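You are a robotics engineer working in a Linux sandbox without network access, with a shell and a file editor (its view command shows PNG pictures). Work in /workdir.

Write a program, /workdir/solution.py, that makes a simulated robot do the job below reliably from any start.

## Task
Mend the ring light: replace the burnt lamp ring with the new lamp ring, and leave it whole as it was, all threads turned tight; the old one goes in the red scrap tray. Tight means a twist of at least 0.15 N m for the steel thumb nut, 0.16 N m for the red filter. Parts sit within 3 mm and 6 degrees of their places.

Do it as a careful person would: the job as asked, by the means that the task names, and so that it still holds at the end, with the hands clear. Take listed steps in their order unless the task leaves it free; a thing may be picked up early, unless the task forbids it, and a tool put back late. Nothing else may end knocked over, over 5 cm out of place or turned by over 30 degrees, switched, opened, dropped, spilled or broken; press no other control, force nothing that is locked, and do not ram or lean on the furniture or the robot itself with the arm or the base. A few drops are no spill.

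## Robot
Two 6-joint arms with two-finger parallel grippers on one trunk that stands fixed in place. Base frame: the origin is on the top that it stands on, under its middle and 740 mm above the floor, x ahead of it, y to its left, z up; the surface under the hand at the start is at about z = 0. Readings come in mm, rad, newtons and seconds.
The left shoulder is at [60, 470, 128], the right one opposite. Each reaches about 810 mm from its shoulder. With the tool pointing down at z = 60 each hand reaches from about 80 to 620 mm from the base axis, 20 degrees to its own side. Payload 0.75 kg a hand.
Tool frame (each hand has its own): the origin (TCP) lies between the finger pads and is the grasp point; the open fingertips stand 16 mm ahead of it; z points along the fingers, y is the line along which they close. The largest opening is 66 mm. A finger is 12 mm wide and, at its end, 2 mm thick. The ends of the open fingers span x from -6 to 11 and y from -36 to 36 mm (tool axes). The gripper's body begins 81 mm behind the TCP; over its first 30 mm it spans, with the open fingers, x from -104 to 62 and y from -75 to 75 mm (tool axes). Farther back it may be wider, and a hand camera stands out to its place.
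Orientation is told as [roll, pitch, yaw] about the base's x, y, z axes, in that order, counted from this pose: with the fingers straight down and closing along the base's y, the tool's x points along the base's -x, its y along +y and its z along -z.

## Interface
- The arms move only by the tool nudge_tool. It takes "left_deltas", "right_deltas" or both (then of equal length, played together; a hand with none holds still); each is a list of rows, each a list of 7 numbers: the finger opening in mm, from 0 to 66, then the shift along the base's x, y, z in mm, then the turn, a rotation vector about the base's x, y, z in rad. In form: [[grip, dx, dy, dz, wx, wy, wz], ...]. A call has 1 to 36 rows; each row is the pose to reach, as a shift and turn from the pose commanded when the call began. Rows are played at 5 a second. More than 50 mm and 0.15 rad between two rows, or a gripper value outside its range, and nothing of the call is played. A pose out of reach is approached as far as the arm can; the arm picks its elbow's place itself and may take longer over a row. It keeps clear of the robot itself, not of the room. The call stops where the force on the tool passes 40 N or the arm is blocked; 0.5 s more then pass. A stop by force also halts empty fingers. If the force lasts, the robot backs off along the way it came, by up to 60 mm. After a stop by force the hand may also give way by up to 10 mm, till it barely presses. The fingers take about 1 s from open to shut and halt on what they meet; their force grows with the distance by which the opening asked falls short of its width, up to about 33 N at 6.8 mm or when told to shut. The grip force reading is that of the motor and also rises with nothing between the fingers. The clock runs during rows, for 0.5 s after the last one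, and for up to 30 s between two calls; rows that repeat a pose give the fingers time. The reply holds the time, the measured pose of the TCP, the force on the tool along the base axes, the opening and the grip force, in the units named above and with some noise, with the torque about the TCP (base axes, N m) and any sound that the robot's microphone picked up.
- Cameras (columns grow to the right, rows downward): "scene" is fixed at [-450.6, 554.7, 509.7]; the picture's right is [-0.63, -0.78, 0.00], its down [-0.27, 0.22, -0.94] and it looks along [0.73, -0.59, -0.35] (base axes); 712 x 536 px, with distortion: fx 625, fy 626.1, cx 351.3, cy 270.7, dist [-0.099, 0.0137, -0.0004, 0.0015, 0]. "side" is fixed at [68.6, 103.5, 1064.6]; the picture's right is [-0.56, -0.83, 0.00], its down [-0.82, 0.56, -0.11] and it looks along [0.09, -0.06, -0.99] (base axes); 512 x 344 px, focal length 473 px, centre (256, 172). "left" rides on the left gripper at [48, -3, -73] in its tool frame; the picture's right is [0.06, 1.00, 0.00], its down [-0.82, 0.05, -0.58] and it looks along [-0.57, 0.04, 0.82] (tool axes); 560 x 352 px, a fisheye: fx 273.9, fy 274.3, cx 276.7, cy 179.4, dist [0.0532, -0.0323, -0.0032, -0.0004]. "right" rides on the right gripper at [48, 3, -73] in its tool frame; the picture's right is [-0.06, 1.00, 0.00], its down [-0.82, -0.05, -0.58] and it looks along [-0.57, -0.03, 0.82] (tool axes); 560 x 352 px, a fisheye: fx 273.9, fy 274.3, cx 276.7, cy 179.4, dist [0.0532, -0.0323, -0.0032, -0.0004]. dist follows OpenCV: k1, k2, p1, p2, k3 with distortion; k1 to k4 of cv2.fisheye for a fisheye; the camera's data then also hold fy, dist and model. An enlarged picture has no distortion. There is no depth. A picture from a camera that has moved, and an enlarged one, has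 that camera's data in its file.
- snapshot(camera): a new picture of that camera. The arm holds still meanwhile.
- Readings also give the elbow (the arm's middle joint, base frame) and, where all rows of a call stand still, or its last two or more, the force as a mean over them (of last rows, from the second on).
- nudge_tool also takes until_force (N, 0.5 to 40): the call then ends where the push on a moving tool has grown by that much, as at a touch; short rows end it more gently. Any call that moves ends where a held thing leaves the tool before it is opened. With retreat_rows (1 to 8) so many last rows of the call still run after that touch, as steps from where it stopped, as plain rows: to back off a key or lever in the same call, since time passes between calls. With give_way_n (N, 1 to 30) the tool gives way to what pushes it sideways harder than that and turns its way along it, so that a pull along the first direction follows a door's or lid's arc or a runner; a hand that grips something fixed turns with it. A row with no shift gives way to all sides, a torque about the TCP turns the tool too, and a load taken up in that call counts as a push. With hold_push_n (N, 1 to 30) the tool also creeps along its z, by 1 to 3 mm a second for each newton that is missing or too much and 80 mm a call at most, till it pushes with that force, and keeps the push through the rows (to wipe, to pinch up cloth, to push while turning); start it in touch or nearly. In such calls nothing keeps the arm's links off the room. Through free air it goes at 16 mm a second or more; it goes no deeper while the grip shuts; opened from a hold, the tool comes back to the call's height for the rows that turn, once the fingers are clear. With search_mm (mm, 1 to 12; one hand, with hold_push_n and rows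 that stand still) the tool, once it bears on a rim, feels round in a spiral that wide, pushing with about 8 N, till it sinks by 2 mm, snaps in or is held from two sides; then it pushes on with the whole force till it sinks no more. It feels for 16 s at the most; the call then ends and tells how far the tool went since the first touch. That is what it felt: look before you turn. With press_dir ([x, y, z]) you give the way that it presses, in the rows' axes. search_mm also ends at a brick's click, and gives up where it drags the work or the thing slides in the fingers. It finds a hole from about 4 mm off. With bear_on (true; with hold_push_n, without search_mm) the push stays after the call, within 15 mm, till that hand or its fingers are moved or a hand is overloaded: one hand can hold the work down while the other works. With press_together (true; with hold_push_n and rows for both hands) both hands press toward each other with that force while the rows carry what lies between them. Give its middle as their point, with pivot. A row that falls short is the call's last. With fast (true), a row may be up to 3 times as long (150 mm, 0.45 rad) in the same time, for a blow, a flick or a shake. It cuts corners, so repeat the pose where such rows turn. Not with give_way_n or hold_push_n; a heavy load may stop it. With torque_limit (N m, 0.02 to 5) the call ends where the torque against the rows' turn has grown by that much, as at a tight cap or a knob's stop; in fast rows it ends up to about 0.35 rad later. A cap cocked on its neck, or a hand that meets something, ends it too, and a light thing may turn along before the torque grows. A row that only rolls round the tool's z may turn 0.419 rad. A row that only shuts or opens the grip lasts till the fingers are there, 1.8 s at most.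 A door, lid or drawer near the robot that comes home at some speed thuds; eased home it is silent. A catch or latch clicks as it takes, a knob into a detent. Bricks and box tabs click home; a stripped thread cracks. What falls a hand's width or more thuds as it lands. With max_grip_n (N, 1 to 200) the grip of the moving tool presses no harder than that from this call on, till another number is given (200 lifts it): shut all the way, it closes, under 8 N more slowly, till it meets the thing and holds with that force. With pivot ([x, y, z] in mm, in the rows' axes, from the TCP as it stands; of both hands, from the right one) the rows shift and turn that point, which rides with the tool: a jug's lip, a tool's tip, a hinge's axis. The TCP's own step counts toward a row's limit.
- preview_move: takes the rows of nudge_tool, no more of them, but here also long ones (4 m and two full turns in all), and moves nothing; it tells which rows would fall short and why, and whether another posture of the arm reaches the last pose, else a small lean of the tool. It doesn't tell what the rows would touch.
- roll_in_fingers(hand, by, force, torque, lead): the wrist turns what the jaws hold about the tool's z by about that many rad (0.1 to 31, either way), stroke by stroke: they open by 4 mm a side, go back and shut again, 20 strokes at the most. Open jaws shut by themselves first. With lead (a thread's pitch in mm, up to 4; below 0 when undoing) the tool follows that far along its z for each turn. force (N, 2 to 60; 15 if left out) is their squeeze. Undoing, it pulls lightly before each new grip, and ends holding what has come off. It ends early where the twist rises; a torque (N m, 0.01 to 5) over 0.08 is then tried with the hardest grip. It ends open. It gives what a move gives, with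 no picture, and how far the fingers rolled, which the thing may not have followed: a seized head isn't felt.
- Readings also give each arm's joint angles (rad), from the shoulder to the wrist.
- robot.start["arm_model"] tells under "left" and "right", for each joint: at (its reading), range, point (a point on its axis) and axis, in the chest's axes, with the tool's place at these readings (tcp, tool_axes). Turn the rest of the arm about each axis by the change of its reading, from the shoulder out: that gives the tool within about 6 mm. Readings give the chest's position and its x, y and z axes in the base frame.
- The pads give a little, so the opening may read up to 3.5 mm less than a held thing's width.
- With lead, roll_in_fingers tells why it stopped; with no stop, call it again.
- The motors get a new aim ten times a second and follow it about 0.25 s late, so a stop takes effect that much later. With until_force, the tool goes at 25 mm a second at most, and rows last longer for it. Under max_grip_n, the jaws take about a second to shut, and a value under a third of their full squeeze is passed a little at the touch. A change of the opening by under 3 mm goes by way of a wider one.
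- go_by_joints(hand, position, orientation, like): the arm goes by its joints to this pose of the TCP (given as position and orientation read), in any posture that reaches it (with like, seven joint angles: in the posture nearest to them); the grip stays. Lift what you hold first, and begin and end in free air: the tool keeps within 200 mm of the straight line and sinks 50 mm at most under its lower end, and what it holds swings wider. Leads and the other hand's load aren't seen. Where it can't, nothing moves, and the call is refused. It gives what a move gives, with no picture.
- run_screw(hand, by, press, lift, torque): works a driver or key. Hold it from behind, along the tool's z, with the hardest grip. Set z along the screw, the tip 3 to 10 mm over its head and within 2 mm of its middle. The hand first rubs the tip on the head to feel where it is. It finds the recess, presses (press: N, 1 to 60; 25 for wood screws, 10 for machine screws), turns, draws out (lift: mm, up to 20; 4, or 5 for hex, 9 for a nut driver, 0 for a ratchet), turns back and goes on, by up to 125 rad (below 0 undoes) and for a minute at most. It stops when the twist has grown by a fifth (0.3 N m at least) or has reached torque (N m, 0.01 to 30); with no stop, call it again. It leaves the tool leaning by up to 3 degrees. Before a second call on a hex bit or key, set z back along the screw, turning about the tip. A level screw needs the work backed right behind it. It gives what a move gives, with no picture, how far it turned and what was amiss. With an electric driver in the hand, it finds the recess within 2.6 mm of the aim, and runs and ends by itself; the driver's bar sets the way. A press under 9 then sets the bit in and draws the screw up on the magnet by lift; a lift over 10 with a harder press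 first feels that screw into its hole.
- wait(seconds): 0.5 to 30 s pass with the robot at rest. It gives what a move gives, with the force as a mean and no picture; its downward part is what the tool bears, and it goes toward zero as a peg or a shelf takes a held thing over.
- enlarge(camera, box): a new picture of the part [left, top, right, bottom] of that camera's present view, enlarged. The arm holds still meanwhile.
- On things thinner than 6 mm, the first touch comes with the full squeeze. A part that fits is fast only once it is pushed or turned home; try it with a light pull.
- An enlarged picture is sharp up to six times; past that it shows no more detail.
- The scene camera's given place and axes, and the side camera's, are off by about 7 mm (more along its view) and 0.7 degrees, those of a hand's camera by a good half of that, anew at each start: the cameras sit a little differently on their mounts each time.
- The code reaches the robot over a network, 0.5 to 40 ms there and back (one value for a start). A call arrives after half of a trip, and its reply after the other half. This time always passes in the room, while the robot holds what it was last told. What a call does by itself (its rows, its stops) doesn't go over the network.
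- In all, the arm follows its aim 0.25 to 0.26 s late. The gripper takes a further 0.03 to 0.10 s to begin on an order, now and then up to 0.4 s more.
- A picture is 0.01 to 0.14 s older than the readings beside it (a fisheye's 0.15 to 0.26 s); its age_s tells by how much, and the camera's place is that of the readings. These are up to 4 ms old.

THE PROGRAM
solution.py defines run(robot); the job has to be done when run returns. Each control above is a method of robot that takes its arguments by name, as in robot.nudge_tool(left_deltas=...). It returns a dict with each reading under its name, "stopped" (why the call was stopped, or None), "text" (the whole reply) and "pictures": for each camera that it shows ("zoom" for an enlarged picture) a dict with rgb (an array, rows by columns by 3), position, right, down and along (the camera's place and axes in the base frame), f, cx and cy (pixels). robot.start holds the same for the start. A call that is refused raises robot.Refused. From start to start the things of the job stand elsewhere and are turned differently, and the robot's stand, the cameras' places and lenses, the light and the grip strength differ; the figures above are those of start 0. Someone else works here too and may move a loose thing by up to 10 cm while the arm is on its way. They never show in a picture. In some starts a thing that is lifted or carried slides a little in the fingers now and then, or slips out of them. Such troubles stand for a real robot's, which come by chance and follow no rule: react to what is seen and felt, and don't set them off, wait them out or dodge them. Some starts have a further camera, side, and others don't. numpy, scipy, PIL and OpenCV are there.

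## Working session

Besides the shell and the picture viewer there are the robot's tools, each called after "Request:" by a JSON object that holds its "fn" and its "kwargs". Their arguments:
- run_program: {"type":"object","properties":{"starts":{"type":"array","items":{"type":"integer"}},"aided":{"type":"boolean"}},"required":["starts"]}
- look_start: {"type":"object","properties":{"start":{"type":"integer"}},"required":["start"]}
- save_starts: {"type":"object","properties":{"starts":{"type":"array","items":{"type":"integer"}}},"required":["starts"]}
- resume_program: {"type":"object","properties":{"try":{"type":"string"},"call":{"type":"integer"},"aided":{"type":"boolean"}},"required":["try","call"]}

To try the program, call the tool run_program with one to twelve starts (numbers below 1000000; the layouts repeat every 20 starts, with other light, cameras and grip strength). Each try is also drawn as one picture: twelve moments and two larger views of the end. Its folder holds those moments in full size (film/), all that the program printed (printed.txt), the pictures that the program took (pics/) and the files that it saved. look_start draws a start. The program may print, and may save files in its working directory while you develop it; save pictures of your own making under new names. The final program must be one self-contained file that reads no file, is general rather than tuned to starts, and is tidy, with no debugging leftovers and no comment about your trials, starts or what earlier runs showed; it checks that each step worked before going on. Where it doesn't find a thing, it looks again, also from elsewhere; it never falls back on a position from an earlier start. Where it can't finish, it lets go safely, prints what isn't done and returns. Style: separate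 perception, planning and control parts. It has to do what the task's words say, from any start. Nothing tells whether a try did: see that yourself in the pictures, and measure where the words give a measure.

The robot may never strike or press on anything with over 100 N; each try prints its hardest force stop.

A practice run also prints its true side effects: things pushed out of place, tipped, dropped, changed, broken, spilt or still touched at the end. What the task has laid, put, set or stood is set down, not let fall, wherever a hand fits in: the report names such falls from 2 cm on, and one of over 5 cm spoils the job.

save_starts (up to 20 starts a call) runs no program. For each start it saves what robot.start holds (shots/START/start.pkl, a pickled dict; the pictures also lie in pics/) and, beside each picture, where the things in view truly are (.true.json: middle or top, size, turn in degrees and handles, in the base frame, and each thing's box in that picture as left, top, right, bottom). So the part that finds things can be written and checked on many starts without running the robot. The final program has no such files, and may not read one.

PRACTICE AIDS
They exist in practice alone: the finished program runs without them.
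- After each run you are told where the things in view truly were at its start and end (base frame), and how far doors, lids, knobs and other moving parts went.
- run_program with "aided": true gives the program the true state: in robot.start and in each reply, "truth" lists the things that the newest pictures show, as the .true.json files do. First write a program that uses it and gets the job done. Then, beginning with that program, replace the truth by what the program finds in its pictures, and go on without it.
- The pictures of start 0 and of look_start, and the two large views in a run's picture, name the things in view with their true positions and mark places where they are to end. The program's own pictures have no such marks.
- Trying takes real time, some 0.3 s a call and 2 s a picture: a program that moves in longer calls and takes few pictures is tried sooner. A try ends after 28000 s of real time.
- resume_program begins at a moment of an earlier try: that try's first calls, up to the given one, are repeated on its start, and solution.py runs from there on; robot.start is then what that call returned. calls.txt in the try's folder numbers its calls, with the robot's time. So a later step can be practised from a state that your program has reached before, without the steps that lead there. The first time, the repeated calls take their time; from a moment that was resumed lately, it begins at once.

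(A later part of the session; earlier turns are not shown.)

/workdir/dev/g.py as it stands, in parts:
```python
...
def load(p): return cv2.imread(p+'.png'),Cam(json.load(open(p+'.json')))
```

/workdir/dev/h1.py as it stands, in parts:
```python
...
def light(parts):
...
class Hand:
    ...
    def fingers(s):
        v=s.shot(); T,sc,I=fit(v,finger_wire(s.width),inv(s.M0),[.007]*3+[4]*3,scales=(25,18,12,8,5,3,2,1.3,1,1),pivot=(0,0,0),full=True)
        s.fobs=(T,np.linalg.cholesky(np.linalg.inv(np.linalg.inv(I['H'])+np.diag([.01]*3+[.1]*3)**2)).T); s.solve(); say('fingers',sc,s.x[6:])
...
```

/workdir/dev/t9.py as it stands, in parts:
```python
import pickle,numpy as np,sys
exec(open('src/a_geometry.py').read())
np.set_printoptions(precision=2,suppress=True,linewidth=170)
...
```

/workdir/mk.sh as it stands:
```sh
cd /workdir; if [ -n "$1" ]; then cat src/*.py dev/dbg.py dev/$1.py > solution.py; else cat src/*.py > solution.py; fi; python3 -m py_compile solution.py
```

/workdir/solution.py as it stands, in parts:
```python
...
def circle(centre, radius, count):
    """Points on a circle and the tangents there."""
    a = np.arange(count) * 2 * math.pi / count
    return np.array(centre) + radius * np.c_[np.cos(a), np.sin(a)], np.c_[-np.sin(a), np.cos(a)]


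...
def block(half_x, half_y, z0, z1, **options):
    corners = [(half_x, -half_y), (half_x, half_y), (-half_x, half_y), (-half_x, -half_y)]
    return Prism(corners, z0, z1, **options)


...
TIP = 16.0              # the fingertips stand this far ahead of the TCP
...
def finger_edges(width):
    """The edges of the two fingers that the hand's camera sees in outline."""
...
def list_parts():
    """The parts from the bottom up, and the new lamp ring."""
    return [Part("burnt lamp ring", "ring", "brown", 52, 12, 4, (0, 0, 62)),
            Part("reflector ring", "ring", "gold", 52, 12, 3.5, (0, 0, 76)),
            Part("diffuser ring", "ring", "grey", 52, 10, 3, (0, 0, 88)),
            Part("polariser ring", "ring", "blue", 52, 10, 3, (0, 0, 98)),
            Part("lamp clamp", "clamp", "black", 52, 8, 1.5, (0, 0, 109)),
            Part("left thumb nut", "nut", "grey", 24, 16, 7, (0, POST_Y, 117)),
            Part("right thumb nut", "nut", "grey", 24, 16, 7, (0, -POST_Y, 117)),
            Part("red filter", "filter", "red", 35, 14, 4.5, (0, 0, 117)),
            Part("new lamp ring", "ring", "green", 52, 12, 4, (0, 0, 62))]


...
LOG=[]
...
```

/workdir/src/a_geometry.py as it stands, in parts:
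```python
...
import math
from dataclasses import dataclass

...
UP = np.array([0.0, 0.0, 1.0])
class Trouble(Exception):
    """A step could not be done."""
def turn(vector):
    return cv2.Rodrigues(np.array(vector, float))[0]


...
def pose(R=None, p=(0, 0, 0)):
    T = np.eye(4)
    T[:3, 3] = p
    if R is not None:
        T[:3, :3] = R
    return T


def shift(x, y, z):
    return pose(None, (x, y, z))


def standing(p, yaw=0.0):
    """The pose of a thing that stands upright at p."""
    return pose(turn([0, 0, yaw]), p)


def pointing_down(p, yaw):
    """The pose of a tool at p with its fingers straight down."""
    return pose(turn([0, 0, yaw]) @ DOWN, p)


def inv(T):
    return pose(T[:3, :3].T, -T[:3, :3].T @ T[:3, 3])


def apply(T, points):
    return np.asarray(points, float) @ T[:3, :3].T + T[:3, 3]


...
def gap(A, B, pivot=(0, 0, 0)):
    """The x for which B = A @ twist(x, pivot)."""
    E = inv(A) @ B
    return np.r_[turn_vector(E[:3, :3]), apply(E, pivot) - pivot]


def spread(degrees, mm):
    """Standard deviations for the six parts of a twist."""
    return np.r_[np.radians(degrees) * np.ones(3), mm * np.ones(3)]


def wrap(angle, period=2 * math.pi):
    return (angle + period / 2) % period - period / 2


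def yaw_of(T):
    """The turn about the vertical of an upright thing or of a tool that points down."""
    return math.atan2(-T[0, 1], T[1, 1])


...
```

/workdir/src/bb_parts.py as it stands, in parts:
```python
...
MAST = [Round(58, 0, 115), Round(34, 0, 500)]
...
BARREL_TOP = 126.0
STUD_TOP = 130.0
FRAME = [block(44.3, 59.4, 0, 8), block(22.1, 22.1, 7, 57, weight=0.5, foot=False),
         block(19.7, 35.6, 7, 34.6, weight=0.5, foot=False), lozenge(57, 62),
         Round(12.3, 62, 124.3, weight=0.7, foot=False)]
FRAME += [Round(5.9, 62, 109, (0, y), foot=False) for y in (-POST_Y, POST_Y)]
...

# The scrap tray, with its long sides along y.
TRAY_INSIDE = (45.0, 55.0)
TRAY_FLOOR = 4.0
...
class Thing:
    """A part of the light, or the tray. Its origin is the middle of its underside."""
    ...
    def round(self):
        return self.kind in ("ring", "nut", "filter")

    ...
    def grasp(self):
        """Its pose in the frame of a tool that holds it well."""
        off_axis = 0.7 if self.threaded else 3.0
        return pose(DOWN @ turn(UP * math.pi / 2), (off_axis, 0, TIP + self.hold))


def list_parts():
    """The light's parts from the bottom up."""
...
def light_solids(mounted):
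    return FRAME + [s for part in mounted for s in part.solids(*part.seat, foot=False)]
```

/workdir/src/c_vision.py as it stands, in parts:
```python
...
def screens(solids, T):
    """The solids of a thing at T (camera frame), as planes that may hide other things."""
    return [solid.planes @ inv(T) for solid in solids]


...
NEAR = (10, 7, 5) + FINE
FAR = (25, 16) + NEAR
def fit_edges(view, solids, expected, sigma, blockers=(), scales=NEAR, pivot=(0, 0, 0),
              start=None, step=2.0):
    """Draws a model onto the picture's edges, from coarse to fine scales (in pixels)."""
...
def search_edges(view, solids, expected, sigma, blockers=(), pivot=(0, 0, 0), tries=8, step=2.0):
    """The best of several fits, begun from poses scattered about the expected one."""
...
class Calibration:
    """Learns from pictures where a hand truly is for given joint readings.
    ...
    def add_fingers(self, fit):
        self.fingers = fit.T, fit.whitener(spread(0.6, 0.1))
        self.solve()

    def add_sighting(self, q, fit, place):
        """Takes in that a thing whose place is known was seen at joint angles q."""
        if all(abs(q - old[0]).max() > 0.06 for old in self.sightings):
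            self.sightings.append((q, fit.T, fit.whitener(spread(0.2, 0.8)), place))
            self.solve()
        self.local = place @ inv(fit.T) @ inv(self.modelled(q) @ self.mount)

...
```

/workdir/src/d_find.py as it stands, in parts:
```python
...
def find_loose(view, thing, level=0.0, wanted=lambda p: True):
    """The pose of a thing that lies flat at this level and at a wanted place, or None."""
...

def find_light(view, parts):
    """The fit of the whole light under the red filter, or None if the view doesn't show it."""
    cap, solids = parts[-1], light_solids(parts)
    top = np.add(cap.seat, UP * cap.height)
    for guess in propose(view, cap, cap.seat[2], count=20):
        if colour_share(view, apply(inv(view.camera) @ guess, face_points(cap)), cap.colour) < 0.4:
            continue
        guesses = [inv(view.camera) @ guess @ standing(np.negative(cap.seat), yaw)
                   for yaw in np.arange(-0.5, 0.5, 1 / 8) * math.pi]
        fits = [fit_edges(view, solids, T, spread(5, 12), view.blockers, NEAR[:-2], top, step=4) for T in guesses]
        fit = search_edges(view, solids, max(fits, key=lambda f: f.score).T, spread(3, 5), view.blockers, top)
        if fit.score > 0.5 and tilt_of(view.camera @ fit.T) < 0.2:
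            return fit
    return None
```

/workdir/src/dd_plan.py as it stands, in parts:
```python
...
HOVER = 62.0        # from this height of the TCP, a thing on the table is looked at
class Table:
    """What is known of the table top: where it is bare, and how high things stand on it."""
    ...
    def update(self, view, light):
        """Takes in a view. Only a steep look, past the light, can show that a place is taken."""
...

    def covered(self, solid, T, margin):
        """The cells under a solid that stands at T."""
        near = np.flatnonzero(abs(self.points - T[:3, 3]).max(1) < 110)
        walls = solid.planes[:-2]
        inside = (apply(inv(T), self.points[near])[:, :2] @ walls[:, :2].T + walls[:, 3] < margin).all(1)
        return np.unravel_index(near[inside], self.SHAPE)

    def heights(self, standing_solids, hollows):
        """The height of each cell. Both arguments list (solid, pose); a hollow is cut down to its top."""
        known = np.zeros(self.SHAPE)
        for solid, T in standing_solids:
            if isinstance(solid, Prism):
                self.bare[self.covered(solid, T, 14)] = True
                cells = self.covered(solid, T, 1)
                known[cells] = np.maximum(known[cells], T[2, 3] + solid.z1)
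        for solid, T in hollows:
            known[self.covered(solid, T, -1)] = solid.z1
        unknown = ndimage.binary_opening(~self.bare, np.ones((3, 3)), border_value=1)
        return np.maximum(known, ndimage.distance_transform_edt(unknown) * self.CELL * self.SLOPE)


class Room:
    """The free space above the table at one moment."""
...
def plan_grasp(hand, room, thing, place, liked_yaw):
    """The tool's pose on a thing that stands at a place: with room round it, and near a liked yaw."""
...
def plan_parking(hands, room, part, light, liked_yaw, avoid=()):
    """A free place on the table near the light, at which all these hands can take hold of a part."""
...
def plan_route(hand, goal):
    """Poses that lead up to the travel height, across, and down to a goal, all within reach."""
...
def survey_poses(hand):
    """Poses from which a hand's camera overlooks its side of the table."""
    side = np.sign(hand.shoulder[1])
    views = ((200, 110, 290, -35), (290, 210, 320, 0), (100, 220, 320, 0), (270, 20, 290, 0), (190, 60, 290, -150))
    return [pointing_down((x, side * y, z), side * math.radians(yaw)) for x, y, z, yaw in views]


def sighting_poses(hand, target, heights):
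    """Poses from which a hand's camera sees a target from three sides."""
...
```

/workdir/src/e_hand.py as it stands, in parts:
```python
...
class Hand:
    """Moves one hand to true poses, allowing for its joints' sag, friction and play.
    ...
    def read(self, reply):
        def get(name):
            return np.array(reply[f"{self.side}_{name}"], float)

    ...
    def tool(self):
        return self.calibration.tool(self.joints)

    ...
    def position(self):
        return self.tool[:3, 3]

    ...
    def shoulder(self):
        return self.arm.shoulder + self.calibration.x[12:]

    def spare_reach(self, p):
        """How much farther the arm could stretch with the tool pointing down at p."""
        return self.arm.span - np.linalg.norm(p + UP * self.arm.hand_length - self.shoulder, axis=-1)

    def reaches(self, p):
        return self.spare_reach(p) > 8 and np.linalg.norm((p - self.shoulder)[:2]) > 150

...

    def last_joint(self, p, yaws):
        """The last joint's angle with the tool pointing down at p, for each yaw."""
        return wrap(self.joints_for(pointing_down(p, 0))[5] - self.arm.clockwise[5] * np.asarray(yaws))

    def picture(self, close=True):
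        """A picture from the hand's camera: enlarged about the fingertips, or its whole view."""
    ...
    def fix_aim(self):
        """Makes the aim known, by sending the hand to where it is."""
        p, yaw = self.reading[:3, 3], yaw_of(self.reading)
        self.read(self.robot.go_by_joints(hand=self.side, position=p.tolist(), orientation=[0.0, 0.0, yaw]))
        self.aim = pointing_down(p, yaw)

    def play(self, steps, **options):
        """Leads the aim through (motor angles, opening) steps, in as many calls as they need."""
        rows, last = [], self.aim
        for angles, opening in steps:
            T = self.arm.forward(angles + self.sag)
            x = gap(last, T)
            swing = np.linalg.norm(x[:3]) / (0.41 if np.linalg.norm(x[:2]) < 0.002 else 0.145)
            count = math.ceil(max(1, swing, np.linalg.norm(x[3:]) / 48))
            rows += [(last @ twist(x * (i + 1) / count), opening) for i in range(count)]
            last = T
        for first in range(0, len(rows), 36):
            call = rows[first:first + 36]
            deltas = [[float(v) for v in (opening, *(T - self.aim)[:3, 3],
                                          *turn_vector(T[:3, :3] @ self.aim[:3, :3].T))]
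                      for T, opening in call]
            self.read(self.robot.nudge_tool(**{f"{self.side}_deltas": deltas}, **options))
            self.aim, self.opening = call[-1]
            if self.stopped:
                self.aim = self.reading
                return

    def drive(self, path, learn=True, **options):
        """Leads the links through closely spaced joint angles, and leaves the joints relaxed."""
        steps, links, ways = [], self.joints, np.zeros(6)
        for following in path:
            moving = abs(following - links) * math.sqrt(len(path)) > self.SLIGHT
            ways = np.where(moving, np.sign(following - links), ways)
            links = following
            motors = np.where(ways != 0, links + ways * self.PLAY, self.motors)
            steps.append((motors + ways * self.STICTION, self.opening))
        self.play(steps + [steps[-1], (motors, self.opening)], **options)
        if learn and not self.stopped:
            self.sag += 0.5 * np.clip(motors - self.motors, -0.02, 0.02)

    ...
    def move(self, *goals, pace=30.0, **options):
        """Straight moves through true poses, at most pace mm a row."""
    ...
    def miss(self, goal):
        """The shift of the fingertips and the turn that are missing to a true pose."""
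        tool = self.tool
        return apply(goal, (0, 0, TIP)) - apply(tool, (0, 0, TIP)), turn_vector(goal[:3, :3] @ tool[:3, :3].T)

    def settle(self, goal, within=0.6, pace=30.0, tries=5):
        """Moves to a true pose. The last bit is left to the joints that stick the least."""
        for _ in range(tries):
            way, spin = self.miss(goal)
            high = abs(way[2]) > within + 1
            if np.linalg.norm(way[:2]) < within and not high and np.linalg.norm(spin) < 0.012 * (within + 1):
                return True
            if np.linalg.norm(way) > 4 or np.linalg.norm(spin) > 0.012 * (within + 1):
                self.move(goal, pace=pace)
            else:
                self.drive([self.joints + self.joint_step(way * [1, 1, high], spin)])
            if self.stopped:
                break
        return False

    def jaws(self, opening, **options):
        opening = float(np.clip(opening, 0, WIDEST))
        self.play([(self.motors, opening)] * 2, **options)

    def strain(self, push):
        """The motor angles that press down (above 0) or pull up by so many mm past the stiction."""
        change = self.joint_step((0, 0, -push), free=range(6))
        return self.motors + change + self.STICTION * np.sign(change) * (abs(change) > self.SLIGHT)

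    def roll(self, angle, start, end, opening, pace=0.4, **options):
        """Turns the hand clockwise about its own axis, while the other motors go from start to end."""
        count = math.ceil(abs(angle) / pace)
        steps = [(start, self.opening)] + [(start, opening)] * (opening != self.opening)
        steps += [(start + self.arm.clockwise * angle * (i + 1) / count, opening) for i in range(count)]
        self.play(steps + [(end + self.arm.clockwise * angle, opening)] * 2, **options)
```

```bash
cd /workdir; python3 - <<'EOF'
p='src/e_hand.py'; s=open(p).read()
s=s.replace("""                self.aim = self.reading
                return
""","""                self.aim = self.reading
                if "torque" not in self.stopped:
                    raise Trouble(self.stopped)
                return
""")
s=s.replace("        if learn and not self.stopped:\n","        if learn:\n")
s=s.replace("""            if self.stopped:
                break
        return False""","""        return False""")
a=s.index("    def roll(self")
s=s[:a]+'''    def roll(self, angle, opening, push=0.0, last_push=None, pace=0.4, **options):
        """Sets the jaws, then turns the hand clockwise about its own axis while it presses or pulls."""
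        count = math.ceil(abs(angle) / pace)
        during, after = self.strain(push), self.strain(push if last_push is None else last_push)
        steps = [(self.motors, self.opening), (self.motors, opening)] if opening != self.opening else []
        steps += [(during + self.arm.clockwise * angle * (i + 1) / count, opening) for i in range(count)]
        self.play(steps + [(after + self.arm.clockwise * angle, opening)] * 2, **options)

    def twist_felt(self):
        """The torque with which the work resists a clockwise turn."""
        return -float(self.moment @ self.reading[:3, 2])


'''
open(p,'w').write(s)
p='src/c_vision.py'; s=open(p).read()
s=s.replace("if all(abs(q - old[0]).max() > 0.06 for old in self.sightings):","if len(self.sightings) < 14 and all(abs(q - old[0]).max() > 0.1 for old in self.sightings):")
open(p,'w').write(s)
EOF
cat > src/f_job.py <<'EOF'
# ======================================================================================
# Control: the job
# ======================================================================================

class Bench:
    """What is where: the light, the parts on it, and the things that lie loose."""

    def __init__(self):
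        self.parts = list_parts()
        self.mounted = list(self.parts)
        self.new_ring = replace(self.parts[0], name="new lamp ring", colour="green")
        self.tray = Thing("scrap tray", "tray", "red", 100, 28)
        self.light, self.table = None, Table()

    def loose(self):
        return [thing for thing in (*self.parts, self.new_ring, self.tray) if thing.place is not None]

    def seat(self, part):
        return self.light @ shift(*part.seat)

    def room(self, without=None):
        solids = [(solid, np.eye(4)) for solid in MAST]
        solids += [(solid, self.light) for solid in light_solids(self.mounted)]
        solids += [(solid, thing.place) for thing in self.loose() if thing is not without
                   for solid in thing.solids()]
        hollows = [(block(*TRAY_INSIDE, 0, 0), self.tray.place)] if self.tray.place is not None else []
        return Room(self.table.heights(solids, hollows, [without] if without else []))

    def could_be(self, thing, p):
        """Whether a thing seen at p lies on the table and is not a like thing that is known."""
        twins = [other for other in self.loose() if other is not thing and other.colour == thing.colour
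                 and other.kind == thing.kind]
        apart = all(np.linalg.norm((other.place[:3, 3] - p)[:2]) > thing.width * 0.8 for other in twins)
        return apart and self.table.lies_open(p, thing.width)


class Looking:
    """Moves the hands about, and keeps the bench and the hands' calibration up to date."""

    def __init__(self, robot):
        self.hands = [Hand(robot, "left"), Hand(robot, "right")]
        self.bench = Bench()

    def other(self, hand):
        return self.hands[hand is self.hands[0]]

    def rest(self, hand):
        goal = pointing_down((270, math.copysign(440, hand.shoulder[1]), 260), 0)
        if np.linalg.norm((goal - hand.tool)[:3, 3]) > 60:
            hand.move(*plan_route(hand, goal))

    def travel(self, hand, goal, within=3.0):
        """Takes a hand over everything to a pose, with the other hand out of the way."""
        self.rest(self.other(hand))
        hand.move(*plan_route(hand, goal))
        if not hand.settle(goal, within, tries=3) and np.linalg.norm(hand.miss(goal)[0]) > within + 8:
            hand.fix_aim()
            raise Trouble(f"the {hand.side} hand does not get to {goal[:3, 3].round()}")

    def survey(self):
        """Finds the light, calibrates both hands on it, and finds the new ring and the tray."""
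        bench = self.bench
        self.seek_light()
        for hand in self.hands:
            self.calibrate(hand)
            for T in survey_poses(hand)[:3]:
                self.travel(hand, T, 15)
                self.overlook(hand, [thing for thing in (bench.tray, bench.new_ring) if thing.place is None])
        for thing in (bench.tray, bench.new_ring):
            if thing.place is None:
                self.search(thing)

    def seek_light(self):
        for hand in self.hands:
            for T in survey_poses(hand):
                self.travel(hand, T, 15)
                view = hand.picture(close=False)
                fit = find_light(view, self.bench.parts)
                if fit:
                    seen = view.camera @ fit.T
                    self.bench.light = standing(apply(seen, UP * 60) * [1, 1, 0], wrap(yaw_of(seen), math.pi))
                    hand.calibration.add_sighting(view.joints, fit, self.bench.light)
                    return
        raise Trouble("the ring light was not found")

    def calibrate(self, hand):
        for k, T in enumerate(sighting_poses(hand, self.bench.light[:3, 3], (230, 195, 180))):
            self.travel(hand, T, 8)
            if k == 0:
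                self.overlook(hand, [], chart=False)
                view = hand.picture()
                hand.calibration.add_fingers(fit_edges(
                    view, finger_edges(hand.width), inv(hand.calibration.mount), spread(0.4, 4), scales=FAR))
            self.sight_light(hand, spread(4, 12) if k == 0 else spread(1.5, 5), tries=24 if k == 0 else 6)

    def overlook(self, hand, wanted, chart=True):
        """Takes a wide picture, charts the table in it, and notes where wanted things lie."""
        view = hand.picture(close=False)
        if chart:
            self.bench.table.update(view, self.bench.light)
        for thing in wanted:
            thing.place = self.find(view, thing)

    def find(self, view, thing):
        return find_loose(view, thing, wanted=lambda p: self.bench.could_be(thing, p))

    def sight_light(self, hand, sigma=spread(0.5, 3), tries=0):
        """Looks at the light, and corrects by it where the hand is and how it holds its load."""
        view = hand.picture()
        if hand.load:
            self.check_grip(hand, view)
        solids, expected = light_solids(self.bench.mounted), inv(view.camera) @ self.bench.light
        fit = fit_edges(view, solids, expected, sigma, view.blockers, pivot=Calibration.PIVOT)
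        if tries or fit.score < 0.5:
            fit = search_edges(view, solids, expected, np.maximum(sigma, spread(1, 4)), view.blockers,
                               Calibration.PIVOT, tries or 8)
        if fit.score < 0.42:
            raise Trouble("the light does not look as it should")
        hand.calibration.add_sighting(view.joints, fit, self.bench.light)
        view.camera = hand.camera
        return view

    def check_grip(self, hand, view):
        """Measures how the load sits in the fingers."""
        part, mount = hand.load, hand.calibration.mount
        fit = find_held(view, part, inv(mount) @ hand.grip) if hand.holds(part) else None
        if fit is None:
            raise Trouble(f"the {part.name} is not in the fingers")
        hand.grip = mount @ fit.T
        view.blockers = view.fingers + screens(part.solids(), fit.T)

    def search(self, thing):
        """Looks for a thing: round where it was last known, then over the whole table."""
        last, thing.place = thing.place, None
        near = sorted(self.hands, key=lambda hand: 0 if last is None else -hand.spare_reach(last[:3, 3]))
        poses = [] if last is None else [(near[0], T) for T in sighting_poses(near[0], last[:3, 3], [250] * 3)]
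        for hand, T in poses + [(hand, T) for hand in near for T in survey_poses(hand)]:
            self.travel(hand, T, 15)
            self.overlook(hand, [thing])
            if thing.place is not None:
                return
        raise Trouble(f"the {thing.name} was not found")


class Job(Looking):
    """Takes the light apart and puts it together again."""

    TIGHT = 0.27        # N m

    def hand_at_light(self, part):
        return max(self.hands, key=lambda hand: hand.spare_reach(self.bench.seat(part)[:3, 3] + UP * 50))

    def cross_yaw(self, hand):
        """The yaw at which the fingers close across the light, clear of its posts."""
        yaws = yaw_of(self.bench.light) + np.array([-1, 1]) * math.pi / 2
        return yaws[abs(hand.last_joint(self.bench.light[:3, 3] + UP * 140, yaws)).argmin()]

    def stroke(self, hand, part):
        """The yaw at which a clockwise stroke on a threaded part begins, and the stroke's length."""
        if part.kind == "filter":
            return self.cross_yaw(hand) + 1.05, 2.1
        middle = hand.last_joint(self.bench.seat(part)[:3, 3] + UP * 25, 0.0) * hand.arm.clockwise[5]
        return middle + 2.65, 5.3

    def on_seat(self, part, yaw, lift=0.0):
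        """The pose of a part on or above its seat, turned for a tool with this yaw."""
        return standing(self.bench.seat(part)[:3, 3] + UP * lift, yaw + math.pi / 2)

    # ---- loose parts

    def grip(self, hand, part):
        hand.jaws(0)
        if not hand.holds(part):
            hand.jaws(part.width + 10)
            raise Trouble(f"the fingers missed the {part.name}")
        hand.load, hand.grip = part, part.grasp()

    def let_go(self, hand, opening):
        hand.jaws(opening)
        hand.load = None

    def pick_up(self, hand, part):
        """Looks at a loose part and lifts it. False if it turns out to lie elsewhere."""
        liked = self.cross_yaw(hand)
        for height in (HOVER, TIP + part.height + 9):
            goal = plan_grasp(hand, self.bench.room(part), part, part.place, liked)
            if goal is None:
                return False
            self.travel(hand, shift(0, 0, height - goal[2, 3]) @ goal, 4 if height == HOVER else 1.5)
            if height == HOVER:
                hand.jaws(part.width + 16)
            found = self.find(hand.picture(), part)
            if found is None:
                self.search(part)
                return False
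            moved = np.linalg.norm((found - part.place)[:2, 3])
            part.place, liked = found, yaw_of(goal)
            if moved > (20 if height == HOVER else 5):
                return False
        goal = standing(found[:3, 3], liked + math.pi / 2 + wrap(yaw_of(found) - liked - math.pi / 2, math.pi)
                        * (not part.round)) @ inv(part.grasp())
        hand.settle(goal, 1.2, pace=6, tries=3)
        self.grip(hand, part)
        part.place = None
        hand.move(shift(0, 0, 35) @ hand.tool, pace=10, learn=False)
        self.check_grip(hand, hand.picture())
        return True

    def fetch(self, hand, part):
        """Gets a loose part into a hand; the other hand passes it on if it lies out of reach."""
        for _ in range(8):
            if hand.load is part:
                return
            if part.place is None:
                self.search(part)
            room = self.bench.room(part)
            able = [h for h in (hand, self.other(hand)) if plan_grasp(h, room, part, part.place, 0) is not None]
            if not able:
                raise Trouble(f"no hand can get at the {part.name}")
            if self.pick_up(able[0], part) and able[0] is not hand:
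                self.park(able[0], self.hands)
        raise Trouble(f"the {part.name} could not be picked up")

    def lower_to(self, hand, place):
        """Lowers the load until it stands at a place. False if it meets something on the way."""
        part = hand.load
        self.check_grip(hand, hand.picture())
        goal = place @ inv(hand.grip)
        hand.move(shift(0, 0, 20) @ goal, pace=15)
        hand.move(shift(0, 0, -3.5) @ goal, pace=5, learn=False)
        if hand.miss(goal)[0][2] < -5:
            hand.move(shift(0, 0, 40) @ goal, pace=10, learn=False)
            return False
        stands = hand.tool @ hand.grip
        part.place = standing(np.r_[stands[:2, 3], place[2, 3]], yaw_of(stands))
        self.let_go(hand, part.width + 11)
        hand.move(pose(hand.tool[:3, :3], np.r_[hand.position[:2], HOVER]), pace=15, learn=False)
        return True

    def park(self, hand, users):
        """Sets the load down on a free place where the users can take it up again."""
        part, liked, taken = hand.load, self.cross_yaw(hand), []
        for _ in range(4):
            room = self.bench.room()
            place = plan_parking(users, room, part, self.bench.light, liked, taken)
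            goal = plan_grasp(hand, room, part, place, liked)
            self.travel(hand, pose(goal[:3, :3], np.r_[goal[:2, 3], HOVER]), 4)
            if self.lower_to(hand, goal @ part.grasp()):
                return
            taken.append(place[:3, 3])
        raise Trouble(f"the {part.name} could not be set down")

    def scrap(self, part):
        """Sets a part down in the tray."""
        tray = self.bench.tray
        for _ in range(5):
            hand = next((h for h in self.hands if h.load and h.reaches(tray.place[:3, 3] + UP * 90)), None)
            if hand is None:
                for holder in self.hands:
                    if holder.load:
                        self.park(holder, self.hands)
                hand = max(self.hands, key=lambda h: h.spare_reach(tray.place[:3, 3]))
                self.fetch(hand, part)
            place = tray.place @ shift(0, 0, TRAY_FLOOR)
            goal = plan_grasp(hand, self.bench.room(), part, place, self.cross_yaw(hand))
            if goal is None:
                raise Trouble("there is no room for the hand in the tray")
            self.travel(hand, shift(0, 0, 75) @ goal, 4)
            found = self.find(hand.picture(close=False), tray)
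            if found is None:
                self.search(tray)
                continue
            moved = abs(gap(tray.place, found @ standing((0, 0, 0), -wrap(yaw_of(found) - yaw_of(tray.place), math.pi) * 0)))
            off = np.linalg.norm((found - tray.place)[:2, 3]) + 50 * abs(wrap(yaw_of(found) - yaw_of(tray.place), math.pi))
            tray.place = found
            if off < 7 and self.lower_to(hand, standing(found[:3, 3] + UP * TRAY_FLOOR, yaw_of(goal) + math.pi / 2)):
                return
        raise Trouble(f"the {part.name} could not be set into the tray")

    # ---- the light

    def take_hold(self, hand, part, yaw, lift=0.0):
        """Brings the open fingers round a part that sits on the light."""
        goal = self.on_seat(part, yaw, lift) @ inv(part.grasp())
        self.travel(hand, shift(0, 0, max(part.height + 12, 160 - goal[2, 3])) @ goal, 2)
        hand.jaws(part.width + (8 if part.threaded else 13))
        self.sight_light(hand)
        hand.settle(shift(0, 0, part.height - part.hold + 3) @ goal, 0.8, pace=12, tries=3)
        self.sight_light(hand)
        hand.settle(goal, 0.8, pace=5, tries=4)
        return goal

    def unscrew(self, hand, part):
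        first, sweep = self.stroke(hand, part)
        goal = self.take_hold(hand, part, first - sweep)
        for turned in np.arange(1, 16) * sweep:
            height = hand.position[2]
            hand.roll(-sweep, 0, last_push=-5)
            if not hand.holds(part):
                raise Trouble(f"the fingers missed the {part.name}")
            if hand.position[2] > height + 2.5 and hand.force[2] > -12:
                hand.play([(hand.strain(-5), 0)] * 3)
                if hand.position[2] > height + 6.5:
                    hand.load, hand.grip = part, part.grasp()
                    return
            hand.roll(sweep, part.width + 8)
            hand.settle(shift(0, 0, PITCH * turned / (2 * math.pi)) @ goal, 1.0, tries=3)
        raise Trouble(f"the {part.name} does not come off")

    def take_off(self, part):
        """Takes the topmost part off the light, and keeps it in the hand."""
        hand = self.hand_at_light(part)
        if part.threaded:
            self.unscrew(hand, part)
        else:
            self.take_hold(hand, part, self.cross_yaw(hand))
            self.grip(hand, part)
        self.bench.mounted.remove(part)
        clear = STUD_TOP + 8 - (hand.tool @ hand.grip)[2, 3]
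        hand.move(shift(0, 0, clear) @ hand.tool, pace=6, learn=False)
        self.sight_light(hand)
        return hand

    def thread_onto(self, hand, part, yaw):
        """Leads the held part over the barrel or the studs, by a few millimetres."""
        top = (STUD_TOP if part.kind in ("clamp", "nut") else BARREL_TOP) - part.seat[2]

        def goal(lift):
            return self.on_seat(part, yaw, lift) @ inv(hand.grip)

        self.travel(hand, goal(top + 11), 2)
        for _ in range(4):
            self.sight_light(hand)
            hand.settle(goal(top + 4), 0.7, pace=6, tries=4)
            self.sight_light(hand)
            hand.settle(goal(top + 3), 0.6, pace=6, tries=4)
            hand.move(goal(top - 8), pace=2.5, learn=False)
            self.sight_light(hand)
            if (hand.tool @ hand.grip)[2, 3] < part.seat[2] + top - 3.5:
                return
            hand.move(goal(top + 8), pace=6, learn=False)
        raise Trouble(f"the {part.name} does not go on")

    def slide_home(self, hand, part):
        yaw = self.cross_yaw(hand)
        self.thread_onto(hand, part, yaw)
        goal = self.on_seat(part, yaw) @ inv(hand.grip)
        hand.move(shift(0, 0, -3) @ goal, pace=5, learn=False)
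        if hand.miss(goal)[0][2] < -4:
            raise Trouble(f"the {part.name} sticks")
        self.let_go(hand, part.width + 12)
        self.bench.mounted.append(part)
        hand.move(shift(0, 0, 22) @ hand.tool, pace=12, learn=False)

    def screw_on(self, hand, part):
        first, sweep = self.stroke(hand, part)
        self.thread_onto(hand, part, first)
        start, turned = hand.motors, 0.0
        for _ in range(20):
            before = hand.motors
            hand.roll(sweep, 0, push=1.5, pace=0.2, torque_limit=0.08)
            angle, stopped = (hand.motors - before) @ hand.arm.clockwise, hand.stopped
            turned += angle
            hand.load = None
            hand.roll((start - hand.motors) @ hand.arm.clockwise, part.width + 8)
            lift = max(0, THREAD_TURNS[part.kind] - turned / (2 * math.pi)) * PITCH
            hand.settle(self.on_seat(part, first, lift * (not stopped)) @ inv(part.grasp()), 1.0, tries=3)
            if stopped and self.tighten(hand, part):
                self.bench.mounted.append(part)
                hand.move(shift(0, 0, 25) @ hand.tool, pace=12, learn=False)
                return
        raise Trouble(f"the {part.name} does not get tight")

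    def tighten(self, hand, part):
        """Turns on by small steps until the twist is enough. False if the part still runs freely."""
        hand.jaws(0)
        idle, tight = hand.twist_felt(), False
        for _ in range(12):
            hand.roll(0.07, 0)
            tight = hand.twist_felt() - idle > self.TIGHT
            if tight:
                break
        hand.jaws(part.width + 8)
        return tight

    def put_on(self, part):
        hand = self.hand_at_light(part)
        self.fetch(hand, part)
        (self.screw_on if part.threaded else self.slide_home)(hand, part)

    def mend(self):
        bench = self.bench
        burnt, *kept = bench.parts
        self.survey()
        for part in reversed(kept):
            hand = self.take_off(part)
            self.park(hand, [hand])
        self.take_off(burnt)
        self.scrap(burnt)
        for part in (bench.new_ring, *kept):
            self.put_on(part)
        for hand in self.hands:
            self.rest(hand)


def run(robot):
    Job(robot).mend()
EOF
python3 - <<'EOF'
p='src/a_geometry.py'; s=open(p).read()
s=s.replace("from dataclasses import dataclass","from dataclasses import dataclass, replace"); open(p,'w').write(s)
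p='src/bb_parts.py'; s=open(p).read()
s=s.replace("STUD_TOP = 130.0\n","STUD_TOP = 130.0\nPITCH = 1.0\nTHREAD_TURNS = {\"nut\": 6.5, \"filter\": 2.0}\n"); open(p,'w').write(s)
p='src/e_hand.py'; s=open(p).read()
s=s.replace("    def last_joint(",'''    def holds(self, part):
        return self.opening == 0 and abs(self.width - part.width) < 4

    def last_joint('''); open(p,'w').write(s)
p='src/d_find.py'; s=open(p).read()
s=s.replace("def find_light(",'''def find_held(view, part, expected):
    """The fit of a part between the fingers (camera frame), or None. A slight tilt counts as none."""
    def fit_with(tilt, start, scales):
        sigma = np.r_[np.radians([tilt, 0.7, 0.5 if part.round else 1.5]), 1.5, 3, 3]
        return fit_edges(view, part.solids(), expected, sigma, view.fingers, scales, (0, 0, part.hold + 2), start, 1.0)

    free = fit_with(8, None, FAR)
    level = fit_with(0.7, None, NEAR)
    fit = free if free.score > level.score + 0.05 else level
    return fit if fit.score > 0.4 else None


def find_light('''); open(p,'w').write(s)
p='src/dd_plan.py'; s=open(p).read()
s=s.replace('''    def covered(self''','''    def lies_open(self, p, width):
        """Whether bare table has been seen round a place, as it is not round a printed picture."""
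        cells = np.round((circle(p[:2], 0.7 * width + 22, 40)[0] - self.CORNER) / self.CELL).astype(int)
        inside = ((cells >= 0) & (cells < self.SHAPE)).all(1)
        return self.bare[tuple(cells[inside].T)].sum() >= 12

    def covered(self''')
s=s.replace('''    def heights(self, standing_solids, hollows):''','''    def heights(self, standing_solids, hollows, absent):''')
s=s.replace('''        known = np.zeros(self.SHAPE)
''','''        known = np.zeros(self.SHAPE)
        for thing in absent:
            self.bare[self.covered(thing.solids()[0], thing.place, 14)] = True
''')
open(p,'w').write(s)
EOF
cat > dev/dbg.py <<'EOF'


# ---------------- debugging hooks (development only)
import pickle, traceback, functools, time
np.set_printoptions(precision=1,suppress=True,linewidth=190)
TXT=open('log.txt','w'); LAST={'t':0}; LOG=[]; DEPTH=[0]; CALLS=[0]
def say(*a): print('%4d %4.0f'%(CALLS[0],LAST['t']),' '*DEPTH[0],*a,file=TXT,flush=True)
def truth(name): return [(t.get('centre'),t['yaw'],t.get('tilt')) for t in LAST.get('truth',[]) if t['name']==name]
def tname(p): return 'steel thumb nut' if p.kind=='nut' else {'new lamp ring':'lamp ring'}.get(p.name,p.name)
class Spy:
    def __init__(s,r): s.r=r; s.start=r.start; s.Refused=r.Refused; LAST.update(r.start)
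    def __getattr__(s,n):
        def f(**k):
            r=getattr(s.r,n)(**k); CALLS[0]+=1; LAST.update(r)
            if r.get('stopped'): say('STOPPED',r['stopped'][:150])
            for l in r['text'].split('\n'):
                if l and not l.startswith(('t:','left_','right_','chest','stopped')) and n not in('enlarge','snapshot'): say('TEXT',l[:160])
            return r
        return f
def brief(a):
    if isinstance(a,Thing): return a.name
    if isinstance(a,Hand): return a.side
    if isinstance(a,np.ndarray) and a.shape==(4,4): return '%s/%.0f'%(a[:3,3],np.degrees(yaw_of(a)))
    if isinstance(a,Fit): return 'fit%.2f'%a.score
    if isinstance(a,(list,tuple)): return '['+' '.join(map(brief,a))+']'
    if isinstance(a,View): return 'view'
    if isinstance(a,float): return '%.2f'%a
    return str(a)
def trace(cls,name,after=None,head=True):
    f=getattr(cls,name)
    def g(self,*a,**k):
        if head: say('>',name,*map(brief,a)); DEPTH[0]+=1
        try: r=f(self,*a,**k)
        except Trouble as e:
            if head: DEPTH[0]-=1
            if not getattr(e,'told',0): say('!',name,e); e.told=1
            raise
        if head: DEPTH[0]-=1
        if after: after(self,r,*a,**k)
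        return r
    setattr(cls,name,g)
def state(h): return '%s yaw %.0f w %.1f F %s tw %.2f'%(h.position,np.degrees(yaw_of(h.tool)),h.width,h.force,h.twist_felt())
for n in 'survey seek_light calibrate search pick_up fetch park scrap take_hold unscrew take_off thread_onto slide_home screw_on tighten put_on recover verify inspect find_on_light turn_over clear_away'.split():
    if hasattr(Job,n): trace(Job,n)
def _pic(h,v,close=True):
    v.n=CALLS[0]; LOG.append(dict(n=v.n,side=h.side,f=v.focal,c=v.centre,model=v.model,dist=v.dist,cam=v.camera,M=h.calibration.mount,width=h.width,table=v.table,load=h.load and h.load.name,grip=h.grip,truth=LAST.get('truth'),light=JOB[0].bench.light,mounted=[p.name for p in JOB[0].bench.mounted]))
    LAST['cam']=v.camera; LAST['view']=v
trace(Hand,'picture',_pic,False)
_add=Calibration.add_sighting
def _a(c,q,fit,place):
    g=gap(inv(c.tool(q)@c.mount)@place,fit.T,c.PIVOT); _add(c,q,fit,place); LOG[-1]['T']=fit.T; say('sight %.2f'%fit.score,g*[57,57,57,1,1,1])
Calibration.add_sighting=_a
trace(Job,'check_grip',lambda j,r,h,v:say('grip',gap(h.load.grasp(),h.grip,(0,0,h.load.hold))*[57,57,57,1,1,1],'w',h.width,'at',(h.tool@h.grip)[:3,3],truth(tname(h.load)) or ''),False)
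trace(Job,'find',lambda j,r,v,t:say('find',t.name,brief(r),truth(tname(t)) or ''),False)
trace(Job,'travel',lambda j,r,h,g,*a:say('travel',h.side,brief(g),h.miss(g)[0]),False)
trace(Job,'lower_to',lambda j,r,h,g:say('lower_to',brief(g),r),False)
trace(Hand,'settle',lambda h,r,g,w=.6,**k:w<1.3 and (not r or w<1) and say('settle',w,r,h.miss(g)[0]),False)
trace(Hand,'roll',lambda h,r,a,o,**k:o==0 and say('roll %.2f'%a,state(h),[t for n in('steel thumb nut','red filter') for t in truth(n) if t[0][2]>100] or ''),False)
trace(Hand,'move',lambda h,r,*g,**k:k.get('learn',1) or say('push',h.miss(g[-1])[0],state(h)),False)
JOB=[None]; _init=Job.__init__
def _i(s,r): JOB[0]=s; _init(s,r)
Job.__init__=_i
_run=run
def debug(main,robot):
    t=time.process_time()
    try: main(Spy(robot))
    except Exception: say(traceback.format_exc()); raise
    finally:
        say('cpu',time.process_time()-t); pickle.dump(LOG,open('log.pkl','wb'))
        try:
            H=JOB[0].bench.room().heights; cv2.imwrite('map.png',cv2.resize(np.uint8(np.clip((H>0)*60+H*1.3,0,255))[::-1,::-1],None,fx=2,fy=2))
        except Exception as e: say(e)
EOF
echo 'def run(robot): debug(_run,robot)' > dev/full.py; sh mk.sh full; python3 -m pyflakes solution.py 2>&1 | head
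```

```text
python3.13: No module named pyflakes
```

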